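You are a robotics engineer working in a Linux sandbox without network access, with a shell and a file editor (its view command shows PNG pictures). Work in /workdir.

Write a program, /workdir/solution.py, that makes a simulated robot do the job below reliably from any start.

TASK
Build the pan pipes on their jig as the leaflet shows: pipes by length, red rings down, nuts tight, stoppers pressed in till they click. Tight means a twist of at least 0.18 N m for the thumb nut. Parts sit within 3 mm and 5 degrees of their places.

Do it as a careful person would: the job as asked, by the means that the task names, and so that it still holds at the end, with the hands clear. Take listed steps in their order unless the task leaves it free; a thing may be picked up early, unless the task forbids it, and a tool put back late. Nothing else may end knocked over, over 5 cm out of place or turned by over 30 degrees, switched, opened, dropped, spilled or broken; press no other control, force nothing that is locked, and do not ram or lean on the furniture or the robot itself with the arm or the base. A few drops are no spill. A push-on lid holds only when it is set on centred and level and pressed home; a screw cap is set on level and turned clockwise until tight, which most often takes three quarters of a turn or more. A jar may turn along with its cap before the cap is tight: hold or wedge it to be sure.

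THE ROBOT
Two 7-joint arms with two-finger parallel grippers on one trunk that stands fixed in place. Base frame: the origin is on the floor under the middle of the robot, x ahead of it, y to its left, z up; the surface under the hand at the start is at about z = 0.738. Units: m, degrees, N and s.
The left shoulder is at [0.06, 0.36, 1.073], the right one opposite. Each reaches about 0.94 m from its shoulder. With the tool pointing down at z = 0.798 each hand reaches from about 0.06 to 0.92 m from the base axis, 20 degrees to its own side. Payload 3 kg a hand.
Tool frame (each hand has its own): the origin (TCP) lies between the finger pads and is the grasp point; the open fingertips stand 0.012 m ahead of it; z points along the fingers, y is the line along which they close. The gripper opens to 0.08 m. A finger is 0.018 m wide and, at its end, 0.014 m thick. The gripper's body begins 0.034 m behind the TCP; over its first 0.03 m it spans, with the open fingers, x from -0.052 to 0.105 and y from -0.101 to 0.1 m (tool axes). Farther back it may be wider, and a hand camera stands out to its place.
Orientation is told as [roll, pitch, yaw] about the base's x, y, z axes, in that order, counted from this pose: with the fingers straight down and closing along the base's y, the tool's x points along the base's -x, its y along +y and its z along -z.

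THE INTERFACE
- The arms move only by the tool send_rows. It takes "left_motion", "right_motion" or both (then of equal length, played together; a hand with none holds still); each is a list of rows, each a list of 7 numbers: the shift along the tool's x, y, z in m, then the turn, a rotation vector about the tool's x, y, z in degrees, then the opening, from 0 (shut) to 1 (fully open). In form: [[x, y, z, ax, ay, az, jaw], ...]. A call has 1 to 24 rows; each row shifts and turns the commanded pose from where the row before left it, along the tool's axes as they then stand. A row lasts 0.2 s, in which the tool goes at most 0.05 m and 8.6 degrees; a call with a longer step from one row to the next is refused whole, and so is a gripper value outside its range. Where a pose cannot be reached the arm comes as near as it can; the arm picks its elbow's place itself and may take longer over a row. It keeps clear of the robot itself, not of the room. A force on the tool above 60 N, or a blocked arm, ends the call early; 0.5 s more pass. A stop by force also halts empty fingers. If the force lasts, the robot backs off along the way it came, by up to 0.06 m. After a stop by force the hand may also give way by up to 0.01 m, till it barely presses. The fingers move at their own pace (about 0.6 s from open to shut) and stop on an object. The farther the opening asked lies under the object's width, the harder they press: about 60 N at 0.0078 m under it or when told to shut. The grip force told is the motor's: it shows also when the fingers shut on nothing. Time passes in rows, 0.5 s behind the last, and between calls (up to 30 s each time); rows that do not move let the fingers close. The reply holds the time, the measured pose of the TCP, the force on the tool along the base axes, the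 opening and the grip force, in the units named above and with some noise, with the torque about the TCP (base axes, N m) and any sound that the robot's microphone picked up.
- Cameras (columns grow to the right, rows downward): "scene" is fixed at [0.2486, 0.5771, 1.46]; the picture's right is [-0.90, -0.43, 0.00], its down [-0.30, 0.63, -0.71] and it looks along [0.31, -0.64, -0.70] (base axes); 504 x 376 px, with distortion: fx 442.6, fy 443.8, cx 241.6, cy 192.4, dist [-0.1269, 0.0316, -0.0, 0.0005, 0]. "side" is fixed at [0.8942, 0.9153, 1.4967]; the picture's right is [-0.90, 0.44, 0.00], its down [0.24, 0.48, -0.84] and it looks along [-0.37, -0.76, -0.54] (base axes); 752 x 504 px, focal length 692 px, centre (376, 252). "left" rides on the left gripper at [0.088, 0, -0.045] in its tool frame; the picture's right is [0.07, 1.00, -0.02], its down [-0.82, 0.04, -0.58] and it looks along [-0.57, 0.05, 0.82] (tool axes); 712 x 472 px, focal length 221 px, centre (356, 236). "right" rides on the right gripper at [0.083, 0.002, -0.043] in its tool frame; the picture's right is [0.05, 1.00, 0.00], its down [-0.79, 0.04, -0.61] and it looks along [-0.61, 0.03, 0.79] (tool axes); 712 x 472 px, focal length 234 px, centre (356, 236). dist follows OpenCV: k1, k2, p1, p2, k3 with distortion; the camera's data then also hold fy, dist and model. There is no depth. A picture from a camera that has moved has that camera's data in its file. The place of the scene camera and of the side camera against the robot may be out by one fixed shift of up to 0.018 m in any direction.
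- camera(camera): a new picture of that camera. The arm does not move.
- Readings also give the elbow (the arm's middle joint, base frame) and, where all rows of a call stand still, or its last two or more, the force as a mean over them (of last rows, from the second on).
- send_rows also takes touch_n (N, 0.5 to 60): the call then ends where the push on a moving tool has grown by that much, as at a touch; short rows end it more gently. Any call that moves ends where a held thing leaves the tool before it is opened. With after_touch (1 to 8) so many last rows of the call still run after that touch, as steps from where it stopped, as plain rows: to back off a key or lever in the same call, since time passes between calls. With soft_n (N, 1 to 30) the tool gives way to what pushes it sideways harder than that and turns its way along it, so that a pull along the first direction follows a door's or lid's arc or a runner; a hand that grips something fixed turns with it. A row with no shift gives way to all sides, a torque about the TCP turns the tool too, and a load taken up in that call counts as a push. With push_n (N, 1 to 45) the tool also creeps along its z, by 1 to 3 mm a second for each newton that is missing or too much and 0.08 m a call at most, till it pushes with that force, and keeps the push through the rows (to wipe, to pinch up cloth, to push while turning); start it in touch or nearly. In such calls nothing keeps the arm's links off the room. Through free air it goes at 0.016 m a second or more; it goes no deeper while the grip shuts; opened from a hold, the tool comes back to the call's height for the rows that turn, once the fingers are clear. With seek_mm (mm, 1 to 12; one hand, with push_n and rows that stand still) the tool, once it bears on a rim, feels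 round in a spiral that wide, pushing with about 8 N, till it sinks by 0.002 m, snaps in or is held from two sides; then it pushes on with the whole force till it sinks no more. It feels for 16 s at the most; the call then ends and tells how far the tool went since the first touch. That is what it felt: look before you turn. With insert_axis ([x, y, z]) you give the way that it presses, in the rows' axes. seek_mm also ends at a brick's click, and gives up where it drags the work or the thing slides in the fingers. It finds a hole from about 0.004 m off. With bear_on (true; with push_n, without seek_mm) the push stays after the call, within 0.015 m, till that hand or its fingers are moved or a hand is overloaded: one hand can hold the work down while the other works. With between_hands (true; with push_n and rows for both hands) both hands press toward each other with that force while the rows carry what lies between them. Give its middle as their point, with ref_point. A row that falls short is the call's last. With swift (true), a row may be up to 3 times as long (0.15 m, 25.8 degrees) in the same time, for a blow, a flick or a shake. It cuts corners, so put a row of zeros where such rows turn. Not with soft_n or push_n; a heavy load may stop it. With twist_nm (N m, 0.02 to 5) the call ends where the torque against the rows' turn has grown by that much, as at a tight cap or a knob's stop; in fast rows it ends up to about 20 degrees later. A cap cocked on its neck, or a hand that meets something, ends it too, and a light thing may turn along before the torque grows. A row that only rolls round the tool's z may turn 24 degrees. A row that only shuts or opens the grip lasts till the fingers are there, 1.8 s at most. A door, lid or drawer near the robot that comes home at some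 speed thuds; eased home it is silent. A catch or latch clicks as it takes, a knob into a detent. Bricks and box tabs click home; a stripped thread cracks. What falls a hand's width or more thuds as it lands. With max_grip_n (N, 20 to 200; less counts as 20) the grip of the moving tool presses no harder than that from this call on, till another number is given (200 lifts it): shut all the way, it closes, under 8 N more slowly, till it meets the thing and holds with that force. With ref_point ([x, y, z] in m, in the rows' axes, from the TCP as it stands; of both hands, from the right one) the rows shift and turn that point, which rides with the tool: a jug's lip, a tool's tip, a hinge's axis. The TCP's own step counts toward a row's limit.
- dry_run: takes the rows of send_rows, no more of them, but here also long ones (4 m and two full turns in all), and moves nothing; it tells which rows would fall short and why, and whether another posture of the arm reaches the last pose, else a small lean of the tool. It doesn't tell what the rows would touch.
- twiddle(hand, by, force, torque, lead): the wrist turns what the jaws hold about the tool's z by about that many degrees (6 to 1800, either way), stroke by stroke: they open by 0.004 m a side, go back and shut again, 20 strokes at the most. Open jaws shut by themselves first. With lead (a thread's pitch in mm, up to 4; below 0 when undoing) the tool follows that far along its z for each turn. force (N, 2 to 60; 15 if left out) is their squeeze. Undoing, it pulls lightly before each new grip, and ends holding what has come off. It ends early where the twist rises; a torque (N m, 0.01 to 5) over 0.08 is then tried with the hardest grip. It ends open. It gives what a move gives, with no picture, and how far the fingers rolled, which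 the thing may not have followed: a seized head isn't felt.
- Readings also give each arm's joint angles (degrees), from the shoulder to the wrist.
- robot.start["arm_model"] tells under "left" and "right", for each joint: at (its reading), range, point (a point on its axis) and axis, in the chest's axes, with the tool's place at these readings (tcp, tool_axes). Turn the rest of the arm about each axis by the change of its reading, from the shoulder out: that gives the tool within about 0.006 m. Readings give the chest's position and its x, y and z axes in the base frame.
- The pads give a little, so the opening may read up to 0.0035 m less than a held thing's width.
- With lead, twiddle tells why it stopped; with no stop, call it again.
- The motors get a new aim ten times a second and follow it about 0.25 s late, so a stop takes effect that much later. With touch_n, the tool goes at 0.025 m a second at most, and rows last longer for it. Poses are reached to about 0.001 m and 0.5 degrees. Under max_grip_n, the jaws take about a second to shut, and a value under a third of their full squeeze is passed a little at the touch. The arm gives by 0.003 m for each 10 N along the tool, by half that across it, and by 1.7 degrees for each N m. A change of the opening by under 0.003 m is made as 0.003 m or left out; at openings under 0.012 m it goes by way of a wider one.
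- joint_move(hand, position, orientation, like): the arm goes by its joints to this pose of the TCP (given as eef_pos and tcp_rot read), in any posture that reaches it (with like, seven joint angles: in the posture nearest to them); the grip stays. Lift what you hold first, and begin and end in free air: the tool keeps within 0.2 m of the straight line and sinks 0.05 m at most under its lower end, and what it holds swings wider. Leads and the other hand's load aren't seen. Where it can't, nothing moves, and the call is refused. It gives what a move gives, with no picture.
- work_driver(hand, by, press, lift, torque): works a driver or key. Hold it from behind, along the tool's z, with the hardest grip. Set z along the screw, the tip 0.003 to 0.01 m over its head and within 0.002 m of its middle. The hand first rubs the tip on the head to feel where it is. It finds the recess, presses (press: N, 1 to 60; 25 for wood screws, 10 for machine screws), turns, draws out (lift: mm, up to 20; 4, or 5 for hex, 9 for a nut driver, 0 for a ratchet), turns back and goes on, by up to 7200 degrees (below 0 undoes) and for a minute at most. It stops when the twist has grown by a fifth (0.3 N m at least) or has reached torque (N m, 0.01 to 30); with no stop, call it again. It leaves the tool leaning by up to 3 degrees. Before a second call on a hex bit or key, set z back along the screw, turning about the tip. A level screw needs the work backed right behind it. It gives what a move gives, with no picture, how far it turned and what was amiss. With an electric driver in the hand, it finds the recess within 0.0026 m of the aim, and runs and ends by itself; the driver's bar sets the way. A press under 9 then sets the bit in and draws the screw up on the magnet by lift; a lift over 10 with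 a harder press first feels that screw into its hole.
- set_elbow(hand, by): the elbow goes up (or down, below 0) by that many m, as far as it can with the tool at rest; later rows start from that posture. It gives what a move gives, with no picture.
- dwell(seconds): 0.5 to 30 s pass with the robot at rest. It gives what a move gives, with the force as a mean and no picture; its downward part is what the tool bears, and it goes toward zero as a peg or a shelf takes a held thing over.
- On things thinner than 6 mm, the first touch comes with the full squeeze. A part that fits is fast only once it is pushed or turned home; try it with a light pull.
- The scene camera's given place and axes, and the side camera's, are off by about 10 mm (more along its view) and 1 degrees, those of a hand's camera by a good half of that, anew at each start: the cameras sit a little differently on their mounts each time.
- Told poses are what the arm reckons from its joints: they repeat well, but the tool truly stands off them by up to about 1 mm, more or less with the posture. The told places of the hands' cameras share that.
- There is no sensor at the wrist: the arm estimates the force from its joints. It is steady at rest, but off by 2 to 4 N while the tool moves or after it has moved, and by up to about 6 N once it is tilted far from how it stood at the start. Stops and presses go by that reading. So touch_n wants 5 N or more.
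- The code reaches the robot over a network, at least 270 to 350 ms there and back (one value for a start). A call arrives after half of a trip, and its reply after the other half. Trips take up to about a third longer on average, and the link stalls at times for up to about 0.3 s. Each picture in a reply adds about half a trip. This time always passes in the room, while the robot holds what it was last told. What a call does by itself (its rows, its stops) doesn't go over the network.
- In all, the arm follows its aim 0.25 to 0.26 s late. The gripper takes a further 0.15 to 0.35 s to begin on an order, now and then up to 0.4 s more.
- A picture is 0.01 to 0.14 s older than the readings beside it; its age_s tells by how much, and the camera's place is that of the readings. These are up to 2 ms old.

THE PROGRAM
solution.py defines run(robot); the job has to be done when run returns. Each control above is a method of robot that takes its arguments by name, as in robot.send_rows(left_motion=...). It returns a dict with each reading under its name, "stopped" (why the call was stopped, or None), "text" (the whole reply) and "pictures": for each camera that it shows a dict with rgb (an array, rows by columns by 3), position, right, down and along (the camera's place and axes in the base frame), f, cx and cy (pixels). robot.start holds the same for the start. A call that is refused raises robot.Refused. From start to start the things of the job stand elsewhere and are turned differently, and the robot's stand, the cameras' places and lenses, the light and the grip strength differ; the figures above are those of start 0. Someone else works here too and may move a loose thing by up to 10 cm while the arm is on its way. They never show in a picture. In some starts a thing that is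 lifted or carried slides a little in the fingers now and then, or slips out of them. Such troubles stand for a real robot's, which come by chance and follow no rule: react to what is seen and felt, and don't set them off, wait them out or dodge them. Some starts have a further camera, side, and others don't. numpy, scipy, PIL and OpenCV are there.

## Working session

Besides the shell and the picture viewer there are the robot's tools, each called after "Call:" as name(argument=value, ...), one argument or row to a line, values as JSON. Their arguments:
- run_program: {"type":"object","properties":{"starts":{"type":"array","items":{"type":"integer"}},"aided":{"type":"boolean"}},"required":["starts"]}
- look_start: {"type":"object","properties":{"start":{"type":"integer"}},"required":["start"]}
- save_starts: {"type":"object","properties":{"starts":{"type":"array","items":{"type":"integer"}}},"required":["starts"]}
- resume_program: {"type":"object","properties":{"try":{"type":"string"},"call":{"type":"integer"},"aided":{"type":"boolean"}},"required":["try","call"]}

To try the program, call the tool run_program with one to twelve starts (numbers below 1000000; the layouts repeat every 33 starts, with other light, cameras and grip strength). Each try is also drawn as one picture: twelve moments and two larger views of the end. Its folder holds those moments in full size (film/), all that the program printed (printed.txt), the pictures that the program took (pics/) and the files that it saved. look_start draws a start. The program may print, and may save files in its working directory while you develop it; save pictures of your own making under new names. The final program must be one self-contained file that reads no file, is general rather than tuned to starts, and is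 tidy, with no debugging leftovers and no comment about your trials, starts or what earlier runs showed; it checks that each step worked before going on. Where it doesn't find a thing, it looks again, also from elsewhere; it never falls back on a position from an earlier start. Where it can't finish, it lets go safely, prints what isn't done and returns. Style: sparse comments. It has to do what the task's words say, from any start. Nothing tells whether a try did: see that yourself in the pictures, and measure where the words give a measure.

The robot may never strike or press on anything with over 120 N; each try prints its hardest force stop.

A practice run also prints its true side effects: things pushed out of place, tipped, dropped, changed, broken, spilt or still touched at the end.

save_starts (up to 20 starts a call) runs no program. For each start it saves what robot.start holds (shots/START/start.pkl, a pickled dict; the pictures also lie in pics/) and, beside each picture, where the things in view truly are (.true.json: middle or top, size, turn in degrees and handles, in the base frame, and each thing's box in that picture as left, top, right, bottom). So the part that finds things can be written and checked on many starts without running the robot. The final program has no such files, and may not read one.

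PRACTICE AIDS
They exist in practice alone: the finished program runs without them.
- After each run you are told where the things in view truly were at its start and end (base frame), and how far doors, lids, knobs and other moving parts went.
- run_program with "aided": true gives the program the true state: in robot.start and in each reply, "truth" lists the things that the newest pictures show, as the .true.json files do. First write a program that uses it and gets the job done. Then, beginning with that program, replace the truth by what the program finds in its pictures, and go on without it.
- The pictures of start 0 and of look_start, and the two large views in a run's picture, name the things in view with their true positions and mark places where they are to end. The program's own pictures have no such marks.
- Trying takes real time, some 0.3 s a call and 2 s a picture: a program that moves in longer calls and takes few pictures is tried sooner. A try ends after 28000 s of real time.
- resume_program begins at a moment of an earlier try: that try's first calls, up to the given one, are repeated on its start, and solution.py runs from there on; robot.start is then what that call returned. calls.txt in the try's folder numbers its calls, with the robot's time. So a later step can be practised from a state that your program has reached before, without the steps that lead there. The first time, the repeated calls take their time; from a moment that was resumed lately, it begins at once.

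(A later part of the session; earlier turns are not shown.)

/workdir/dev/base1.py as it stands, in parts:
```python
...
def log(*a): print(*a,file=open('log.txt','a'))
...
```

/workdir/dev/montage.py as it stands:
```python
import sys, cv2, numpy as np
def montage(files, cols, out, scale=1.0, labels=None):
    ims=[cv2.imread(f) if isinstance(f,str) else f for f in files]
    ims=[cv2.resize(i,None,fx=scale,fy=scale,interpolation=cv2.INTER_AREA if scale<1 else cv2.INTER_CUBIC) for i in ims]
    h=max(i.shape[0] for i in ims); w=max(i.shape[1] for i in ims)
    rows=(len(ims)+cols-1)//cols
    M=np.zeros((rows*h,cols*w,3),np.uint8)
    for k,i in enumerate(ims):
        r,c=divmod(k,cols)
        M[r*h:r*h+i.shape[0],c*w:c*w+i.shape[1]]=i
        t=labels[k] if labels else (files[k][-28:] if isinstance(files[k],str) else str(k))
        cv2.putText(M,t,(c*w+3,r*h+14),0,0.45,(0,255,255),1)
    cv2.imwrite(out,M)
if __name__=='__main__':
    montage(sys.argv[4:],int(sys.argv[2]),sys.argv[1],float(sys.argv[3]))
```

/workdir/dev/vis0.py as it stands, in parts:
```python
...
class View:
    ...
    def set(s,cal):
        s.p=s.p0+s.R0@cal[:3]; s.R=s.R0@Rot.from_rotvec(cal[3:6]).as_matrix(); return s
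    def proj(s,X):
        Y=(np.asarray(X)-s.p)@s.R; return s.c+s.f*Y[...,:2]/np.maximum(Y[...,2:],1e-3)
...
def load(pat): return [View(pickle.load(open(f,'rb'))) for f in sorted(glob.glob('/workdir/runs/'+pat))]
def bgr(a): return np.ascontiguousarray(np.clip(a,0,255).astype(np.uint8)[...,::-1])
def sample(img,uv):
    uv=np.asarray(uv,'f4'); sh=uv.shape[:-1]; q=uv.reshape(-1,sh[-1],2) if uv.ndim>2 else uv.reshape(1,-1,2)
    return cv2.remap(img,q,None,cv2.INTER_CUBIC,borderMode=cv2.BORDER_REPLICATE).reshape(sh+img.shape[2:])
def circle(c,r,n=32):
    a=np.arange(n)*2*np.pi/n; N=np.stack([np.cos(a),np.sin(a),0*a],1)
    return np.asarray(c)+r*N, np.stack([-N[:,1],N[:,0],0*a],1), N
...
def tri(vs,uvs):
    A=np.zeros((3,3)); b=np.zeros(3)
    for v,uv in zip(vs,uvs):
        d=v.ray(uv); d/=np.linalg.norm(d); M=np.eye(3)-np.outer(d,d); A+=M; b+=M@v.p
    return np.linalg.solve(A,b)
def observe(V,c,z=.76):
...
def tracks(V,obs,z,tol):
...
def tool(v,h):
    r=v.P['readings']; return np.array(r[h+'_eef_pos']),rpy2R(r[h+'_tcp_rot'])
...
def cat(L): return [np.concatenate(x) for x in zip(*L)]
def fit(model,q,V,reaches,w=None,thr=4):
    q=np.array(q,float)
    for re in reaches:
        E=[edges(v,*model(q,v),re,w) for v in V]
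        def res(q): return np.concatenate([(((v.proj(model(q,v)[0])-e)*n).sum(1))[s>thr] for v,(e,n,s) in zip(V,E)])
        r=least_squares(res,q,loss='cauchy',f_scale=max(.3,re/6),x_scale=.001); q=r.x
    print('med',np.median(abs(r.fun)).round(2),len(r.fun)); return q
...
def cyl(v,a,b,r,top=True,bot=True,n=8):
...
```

```bash
cd /workdir/dev
python3 - <<'EOF'
from vis0 import *
from montage import montage
cal=np.load('cal0_left.npy')
V=[v.set(cal) for v in load('004_start0/p*hand.pkl')]
ims=[]
for v,ax in ((V[0],0),(V[5],1)):
    p,R=tool(v,'right'); a,z=np.meshgrid(np.arange(-.13,.13,.0005),np.arange(-.23,.03,.0005)); X=np.zeros(a.shape+(3,)); X[...,ax]=a; X[...,2]=z
    im=bgr(sample(v.img*1.4,v.proj(p+X@R.T)))
    for k in range(-120,130,20): im[::3,(k+130)*2]=(0,0,255); cv2.putText(im,str(k),((k+130)*2-10,515),0,.35,(0,255,255))
    for k in range(-220,30,20): im[(k+230)*2,::3]=(0,0,255); cv2.putText(im,str(k),(0,(k+230)*2),0,.35,(0,255,255))
    ims.append(im)
montage(ims,2,'../pics/m.png',1.3)
CAL=pickle.load(open('cal5.pkl','rb')); ims=[]; lab=[]; FR={}
for s in [1,3,4,7,8,14,17,18,36,43,67,33]:
    rings=[];holes=[]
    for h in ('right','left'):
        V=load(f'005_start{s}/p*{h}_cal.pkl')
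        th=load(f'005_start{s}/p*{h}_over.pkl')[0].P['truth']
        m=np.mean([t['centre'] for t in th if t['name']=='cane pipe'],0); bl=[t['size'][0] for t in th if 'band' in t['name']][0]
        T=tracks(V,observe(V,m[:2]+[-.12,0]),.76,.007); [v.set(CAL[s,h]) for v in V]
        for t in T:
            X=tri([V[i] for i,_,_ in t],[u for _,u,_ in t]); r=np.mean([r*(V[i].p[2]-X[2]) for i,_,r in t])
            if .005<r<.007 and X[2]<.78: rings.append(X)
    rings=np.array(rings); c=rings.mean(0); u=np.linalg.svd(rings-c)[2][0]; u*=np.sign(u[1]); u[2]=0; w=np.array([u[1],-u[0],0]); t=(rings-c)@u
    pit=.0469*bl/.283; k=np.round((t-t.min())/pit); pit,t0=np.polyfit(k,t,1); k0=np.round(((m-c)@u-t0)/pit-.5)+.5; c=c+u*(t0+k0*pit)
    print(s,bl,round(pit*1000,2),round(pit/bl,4),((m-c)@w).round(3),np.degrees(np.arctan2(u[1],u[0])).round(1)); FR[s]=(c,u,bl/.29)
    v=load(f'005_start{s}/p*left_over.pkl')[0].set(CAL[s,'left']) if c[1]>-.04 else load(f'005_start{s}/p*right_over.pkl')[0].set(CAL[s,'right'])
    a,b=np.meshgrid(np.arange(.45,-.45,-.001),np.arange(.26,-.19,-.001)); X=c+[0,0,-.008]+(a[...,None]*u+b[...,None]*w)*bl/.29
    ims.append(sample(v.img,v.proj(X))); 
pickle.dump(FR,open('frames.pkl','wb'))
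im=bgr(np.median([i/i[150:350,200:700].mean()*140 for i in ims],0))
im=cv2.resize(im,None,fx=1.6,fy=1.6)
for k in range(-400,450,50): im[::6,int((450-k)*1.6)]=(0,0,255); cv2.putText(im,str(k),(int((450-k)*1.6)-10,712),0,.4,(0,255,255))
for k in range(-150,260,50): im[int((260-k)*1.6),::6]=(0,0,255); cv2.putText(im,str(k),(0,int((260-k)*1.6)),0,.4,(255,0,0))
cv2.imwrite('../pics/m2.png',im)
EOF
```

```text
1 0.29 47.98 0.1654 0.103 94.6
3 0.293 48.48 0.1655 0.104 83.5
4 0.297 49.16 0.1655 0.109 104.1
7 0.29 48.16 0.1661 0.097 89.9
8 0.301 49.85 0.1656 0.108 84.9
14 0.283 46.93 0.1658 0.098 85.0
17 0.283 46.84 0.1655 0.098 91.1
18 0.286 47.42 0.1658 0.091 96.7
36 0.293 48.24 0.1647 0.104 83.3
43 0.294 48.89 0.1663 0.1 75.7
67 0.29 48.16 0.1661 0.104 94.8
33 0.283 46.84 0.1655 0.108 82.8
```

View /workdir/pics/m.png

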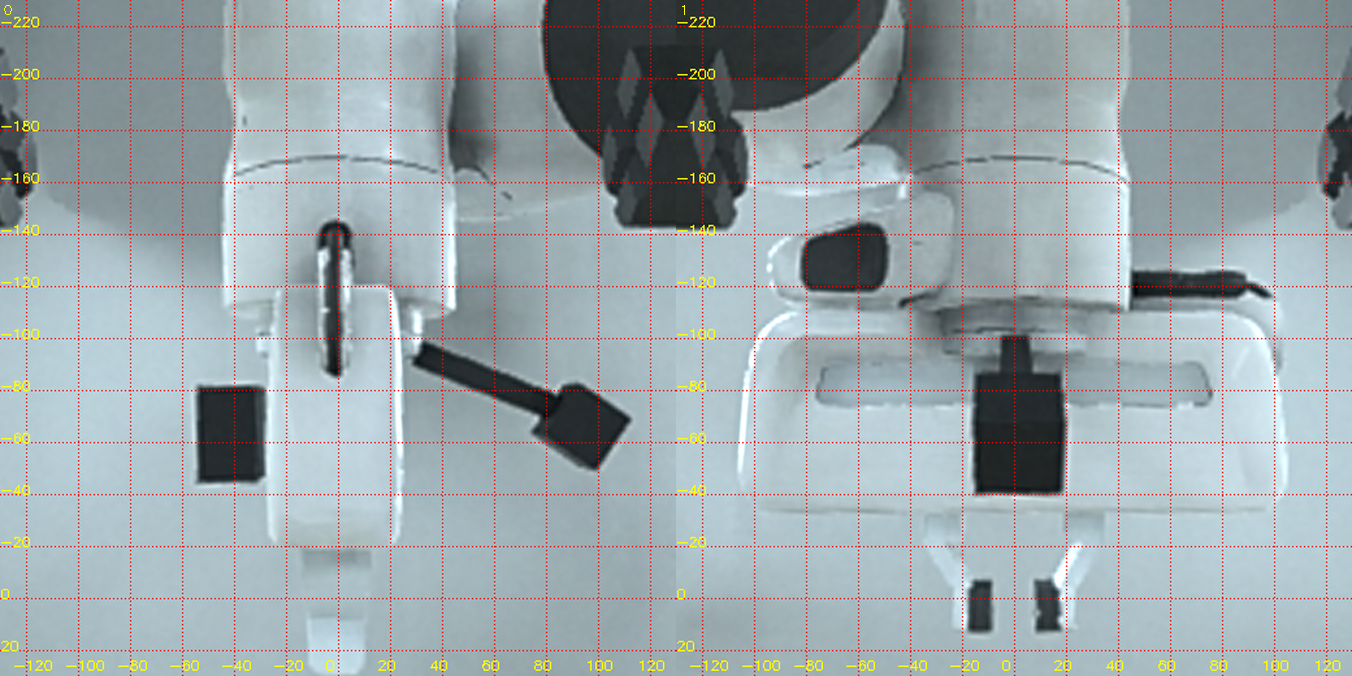

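View /workdir/pics/m2.png

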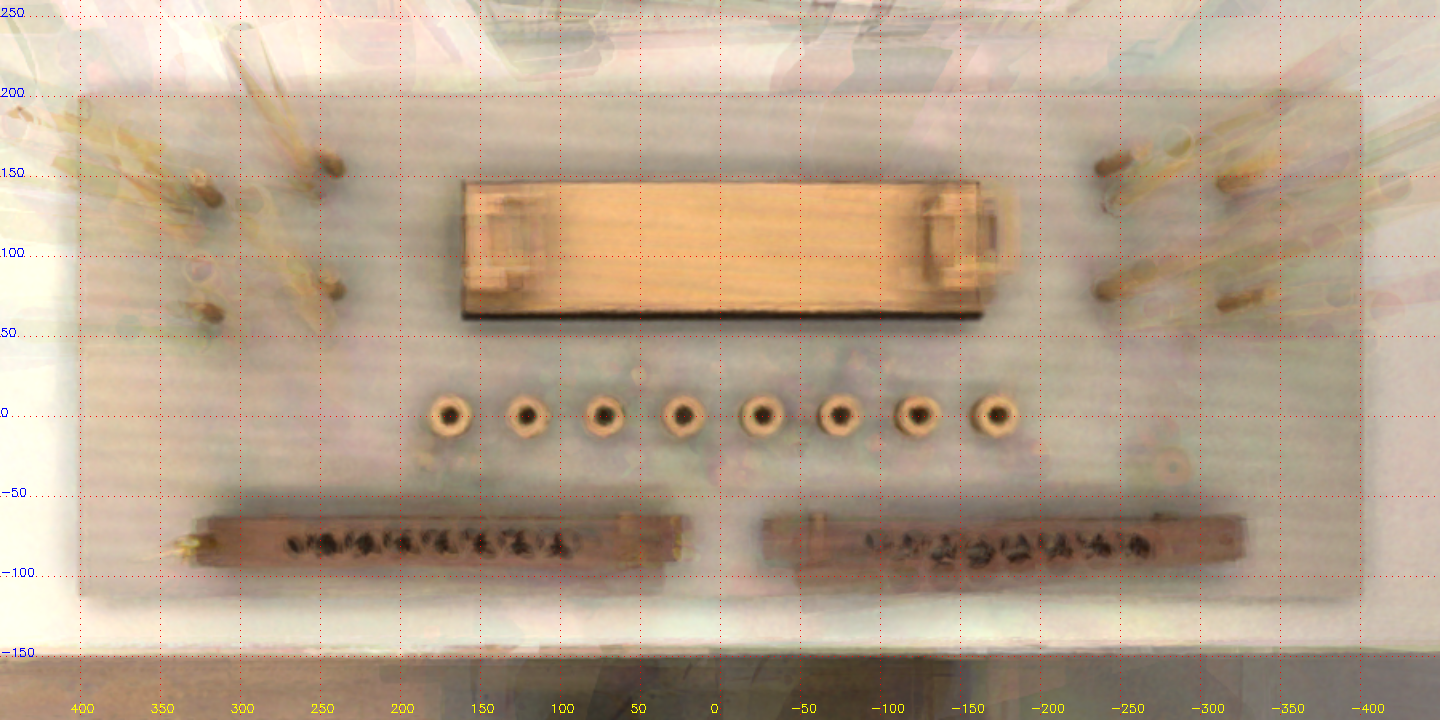

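```bash
cd /workdir/dev
python3 - <<'EOF'
from vis0 import *
CAL=pickle.load(open('cal5.pkl','rb')); FR=pickle.load(open('frames.pkl','rb'))
def wb(img):
    L=np.log(cv2.resize(img,None,fx=.125,fy=.125,interpolation=cv2.INTER_AREA).reshape(-1,3)+5); C=L-L.mean(1,keepdims=True); m=np.median(C,0)
    for _ in range(4): w=np.exp(-((C-m)**2).sum(1)/.08**2); m=(C*w[:,None]).sum(0)/w.sum()
    return np.exp(-m)*128/np.exp((L.mean(1)*w).sum()/w.sum())
S={}
for s in FR:
    c,u,sc=FR[s]; w=np.array([u[1],-u[0],0]); W=lambda a,b,z:c+(a*u+b*w+[0,0,z-10])*sc/1000
    th=load(f'005_start{s}/p*left_over.pkl')[0].P['truth']
    for h in ('right','left'):
        for v in [load(f'005_start{s}/p*{h}_cal.pkl')[0]]+load(f'005_start{s}/p*{h}_pipes.pkl')[:1]:
            v.set(CAL[s,h]); img=cv2.GaussianBlur(v.img,(0,0),.7)*wb(v.img); sg=1 if h=='left' else -1
            pts={'mat':[W(sg*a,b,0) for a,b in((100,180),(200,30),(0,-105),(360,0))],'jig':[W(sg*a,104,20) for a in (0,60)],'ring':[W(sg*a+9.3,0,10) for a in (24,72,120)]}
            for t in th:
                p=np.array(t['centre'])
                if (p-c)@u*sg<-.02: continue
                if 'nut' in t['name']: pts.setdefault('nut',[]).append(p+[.007,0,.006])
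                if 'band' in t['name']:
                    a=np.radians(t['yaw']); p[2]=t['foot_top_z'][0]+.012; pts.setdefault('band',[]).append(p+np.array([np.cos(a),np.sin(a),0])*.1)
                if 'cane' in t['name'] and np.linalg.norm((p-v.p)[:2])>.07: pts.setdefault('pipe',[]).append(p)
                if 'stopper' in t['name']: pts.setdefault('green',[]).append(p)
            for k,P in pts.items():
                for p in P:
                    uv=v.proj(p)
                    if not(12<uv[0]<700 and 12<uv[1]<300): continue
                    x=sample(img,uv[None])[0]
                    if k=='green':
                        q=img[int(uv[1])-10:int(uv[1])+10,int(uv[0])-10:int(uv[0])+10].reshape(-1,3); x=q[np.argsort(q[:,1]/(q[:,0]+1))[-30]]
                    L=np.log(x+5); S.setdefault(k,[]).append([x.mean(),L[0]-L[2],L[1]-L[0],L[1]-L[2]])
for k,a in S.items():
    a=np.array(a); print(k.ljust(6),len(a),*[n+str(np.percentile(a[:,i],[1,10,50,90,99])) for i,n in enumerate(['lum','R/B','G/R','G/B'])])
# exact sizes on start 0
cal=np.load('cal0_right.npy')
V=[v.set(cal) for v in load('002_start0/p*jig.pkl')+load('004_start0/p*right_cal.pkl')+load('002_start0/p*stop.pkl')+load('002_start0/p*post.pkl')+load('002_start0/p*plain.pkl')+load('002_start0/p*pipes.pkl')]
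def stop(q,v):
    x,y,z,th,r,l,r2,l2=q; ph=-.05; c=np.array([x,y,z]); d=np.array([np.cos(th)*np.cos(ph),np.sin(th)*np.cos(ph),np.sin(ph)])
    return cat([cyl(v,c-d*(l-.002),c,r,bot=False),cyl(v,c-d*l,c,r-.002,top=False)[0:3] if 0 else [a[16:] for a in cyl(v,c-d*l,c,r-.0015,top=False)],cyl(v,c+d*.003,c+d*l2,r2,bot=False)])
print(fit(stop,[.485,.0495,.756,np.radians(-55),.0082,.013,.0057,.009],[V[i] for i in (0,4,5,6,9,10,12,13,15,16)],(4,3,2,1.5,1))*1000)
def ring(q,v):
    P,T,N=circle(q[:3],q[4],16); return cat([circle(q[:3],q[3],24),(P,T,-N)])
print(fit(ring,[.5127,.0581,.7576,.012,.006],[V[i] for i in (0,1,4,5,6,9,10,12,13,15,16)],(3,2,1.5,1),w=(1,0,0))*1000)
def pipe(q,v):
    P,T,N=circle(q[:3],q[4],16); return cat([cyl(v,[q[0],q[1],.76],q[:3],q[3],bot=False),(P,T,-N)])
for s in (3,8,14):
  for h in ('right',):
    W=[v.set(CAL[s,h]) for v in load(f'005_start{s}/p*{h}_pipes.pkl')]
    for t in [t for t in W[0].P['truth'] if 'cane' in t['name'] and t['centre'][1]<FR[s][0][1]][:2]:
        q=fit(pipe,[*t['centre'][:2],t['foot_top_z'][1],.0082,.006],W[:2],(2,1.5,1)); print(q*1000,t['centre'],t['foot_top_z'],q[3:]*1000/FR[s][2])
EOF
```

```text
mat    130 lum[ 59.62 103.13 122.68 155.49 183.78] R/B[-0.01  0.01  0.04  0.1   0.94] G/R[-0.28 -0.05 -0.02  0.    0.02] G/B[-0.01  0.    0.02  0.06  0.66]
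ring   139 lum[ 65.44  92.29 121.8  145.21 182.07] R/B[0.03 0.35 0.46 0.56 0.68] G/R[-0.27 -0.25 -0.22 -0.15  0.33] G/B[0.14 0.17 0.26 0.35 0.45]
band   45 lum[52.21 59.6  71.49 87.54 99.9 ] R/B[0.19 0.25 0.37 0.52 0.61] G/R[-0.34 -0.29 -0.25 -0.2  -0.17] G/B[-0.01  0.04  0.13  0.25  0.31]
nut    39 lum[ 53.75  60.5   80.61 108.47 125.81] R/B[0.8  0.91 1.28 1.86 2.25] G/R[-0.37 -0.31 -0.25 -0.19 -0.14] G/B[0.57 0.68 0.99 1.56 2.02]
green  99 lum[ 40.31  52.57  70.69  90.18 111.45] R/B[-0.15 -0.07  0.02  0.13  0.27] G/R[0.21 0.27 0.35 0.45 0.49] G/B[0.22 0.27 0.37 0.52 0.61]
jig    48 lum[ 95.17 105.73 118.03 147.67 159.5 ] R/B[0.29 0.37 0.47 0.59 0.65] G/R[-0.29 -0.25 -0.2  -0.15 -0.13] G/B[0.11 0.14 0.26 0.39 0.45]
pipe   60 lum[ 68.4   75.43  96.42 123.89 145.07] R/B[0.48 0.55 0.67 0.76 0.85] G/R[-0.3  -0.28 -0.2  -0.16 -0.12] G/B[0.29 0.38 0.44 0.55 0.61]
med 0.25 442
[ 484.28   51.09  755.99 -930.83    7.76   11.33    5.82    9.18]
med 0.16 404
[512.71  58.12 757.46  12.23   6.08]
med 0.19 71
[ 620.26 -425.44  956.58    8.73    6.6 ] [0.62, -0.426, 0.854] [0.752, 0.956] [8.65 6.54]
med 0.19 65
[ 614.74 -352.49  874.57    8.53    6.38] [0.615, -0.353, 0.813] [0.752, 0.874] [8.45 6.31]
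med 0.12 63
[ 646.69 -452.29  926.28    8.66    6.76] [0.647, -0.453, 0.832] [0.739, 0.925] [8.34 6.51]
med 0.09 63
[ 563.97 -438.61  880.      6.6     6.66] [0.564, -0.439, 0.808] [0.739, 0.878] [6.36 6.42]
med 0.16 78
[ 682.89 -358.19  883.25    8.4     6.3 ] [0.683, -0.358, 0.818] [0.752, 0.883] [8.61 6.46]
med 0.16 72
[ 653.08 -281.45  869.95    8.21    6.25] [0.653, -0.282, 0.811] [0.752, 0.87] [8.41 6.4 ]/workdir/dev/vis0.py:124: RuntimeWarning: invalid value encountered in arccos
  a=np.array(a,float);b=np.array(b,float); d=(b-a)/np.linalg.norm(b-a); e=v.p-a; e-=d*(e@d); D=np.linalg.norm(e); e/=D; f=np.cross(d,e); al=np.arccos(min(r/D,1)); L=[]
```

```bash
cd /workdir && ls && ls dev runs && cat dev/base1.py
```

```text
dev
pics
runs
shots
solution.py
start0
dev:
base0.py
base1.py
cal0_left.npy
cal0_right.npy
cal5.pkl
frames.pkl
montage.py
truth.py
vis0.py

runs:
002_start0
004_start0
005_start1
005_start14
005_start17
005_start18
005_start3
005_start33
005_start36
005_start4
005_start43
005_start67
005_start7
005_start8
006_start0
007_start0
008_start0
import numpy as np, cv2, pickle, time
from scipy.spatial.transform import Rotation as Rot
np.set_printoptions(precision=2,suppress=True,linewidth=170)
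R0=np.diag([-1.,1.,-1.])
def rpy2R(r): return Rot.from_euler('xyz',r,degrees=True).as_matrix()@R0
def log(*a): print(*a,file=open('log.txt','a'))
N=[0]
class Arm:
    def __init__(s,robot,h):
        s.r=robot; s.h=h; s.last=robot.start; s.jaw=min(1,s.last[h+'_finger_gap']/.08) if s.last[h+'_grasp_force']<5 else 0; s.sync()
    def pose(s): return np.array(s.last[s.h+'_eef_pos'],float), rpy2R(s.last[s.h+'_tcp_rot'])
    def sync(s): s.p,s.R=s.pose()
    def show(s,tag=''):
        L=s.last; h=s.h
        ex={k:v for k,v in L.items() if not k.startswith(('left_','right_','chest','left joints','right joints','stopped in')) and k not in('text','pictures','truth','time','arm_model') and v}
        ex={k:(v[:70] if isinstance(v,str) else v) for k,v in ex.items()}; known=[l for l in L['text'].split('\n') if ':' not in l]
        log(tag,L['time'],np.array(L[h+'_eef_pos'])*1000,L[h+'_tcp_rot'],'F',L[h+'_ft_force'],'T',L[h+'_ft_torque'],'gap',L[h+'_finger_gap'],L[h+'_grasp_force'],ex,known or '')
    def send(s,rows,tag='',**kw):
        s.last=s.r.send_rows(**{s.h+'_motion':[[float(x) for x in r] for r in rows]},**kw)
        if s.last['stopped'] or 'push_n' in kw or 'soft_n' in kw: s.sync()
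        if tag or s.last['stopped']: s.show(tag)
    def go(s,p1=None,R1=None,gap=None,d=None,step=.045,ang=8.,still=0,tag='',**kw):
        p1=s.p+d if d is not None else s.p if p1 is None else np.array(p1,float)
        R1=s.R if R1 is None else np.array(R1,float)
        if R1.shape==(3,): R1=rpy2R(R1)
        if gap is not None: s.jaw=gap/.08
        rv=Rot.from_matrix(s.R.T@R1).as_rotvec()
        n=max(1,int(np.ceil(np.linalg.norm(p1-s.p)/step)),int(np.ceil(np.degrees(np.linalg.norm(rv))/ang)))
        rows=[];Rc=s.R
        for i in range(n):
            rows.append([*(Rc.T@(p1-s.p)/n),*np.degrees(rv/n),s.jaw]); Rc=Rc@Rot.from_rotvec(rv/n).as_matrix()
        rows+=[[0]*6+[s.jaw]]*still
        s.p,s.R=p1,R1
        for i in range(0,len(rows),24):
            s.send(rows[i:i+24],tag,**kw)
            if s.last['stopped']: break
    def fine(s,p,R,tag=''):
        s.go(p,R,still=3); s.sync(); s.go(p,R,still=2,tag=tag)
    def call(s,name,**kw):
        s.last=getattr(s.r,name)(**kw); s.sync(); s.show(name)
    def pic(s,tag='',c=None):
        c=c or s.h; r=s.r.camera(camera=c); P=dict(r['pictures'][c]); P['readings']={k:v for k,v in s.last.items() if k not in('pictures','arm_model')}; P['truth']=r.get('truth')
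        pickle.dump(P,open(f'p{N[0]:03d}_{c}_{tag}.pkl','wb')); N[0]+=1
        return P
    def true(s,name,tag=''):
        th=s.pic(tag)['truth']; th=th['things'] if isinstance(th,dict) else th
        t=min([t for t in th if name in t['name']],key=lambda t:np.linalg.norm(np.array(t['centre'])[:2]-s.p[:2]),default=None)
        log('  TRUE',t and (t['name'],t['centre'],t['yaw'],t['tilt'],t['foot_top_z'],{k:v for k,v in t.items() if k not in('name','centre','yaw','tilt','foot_top_z','box','size')}))
```

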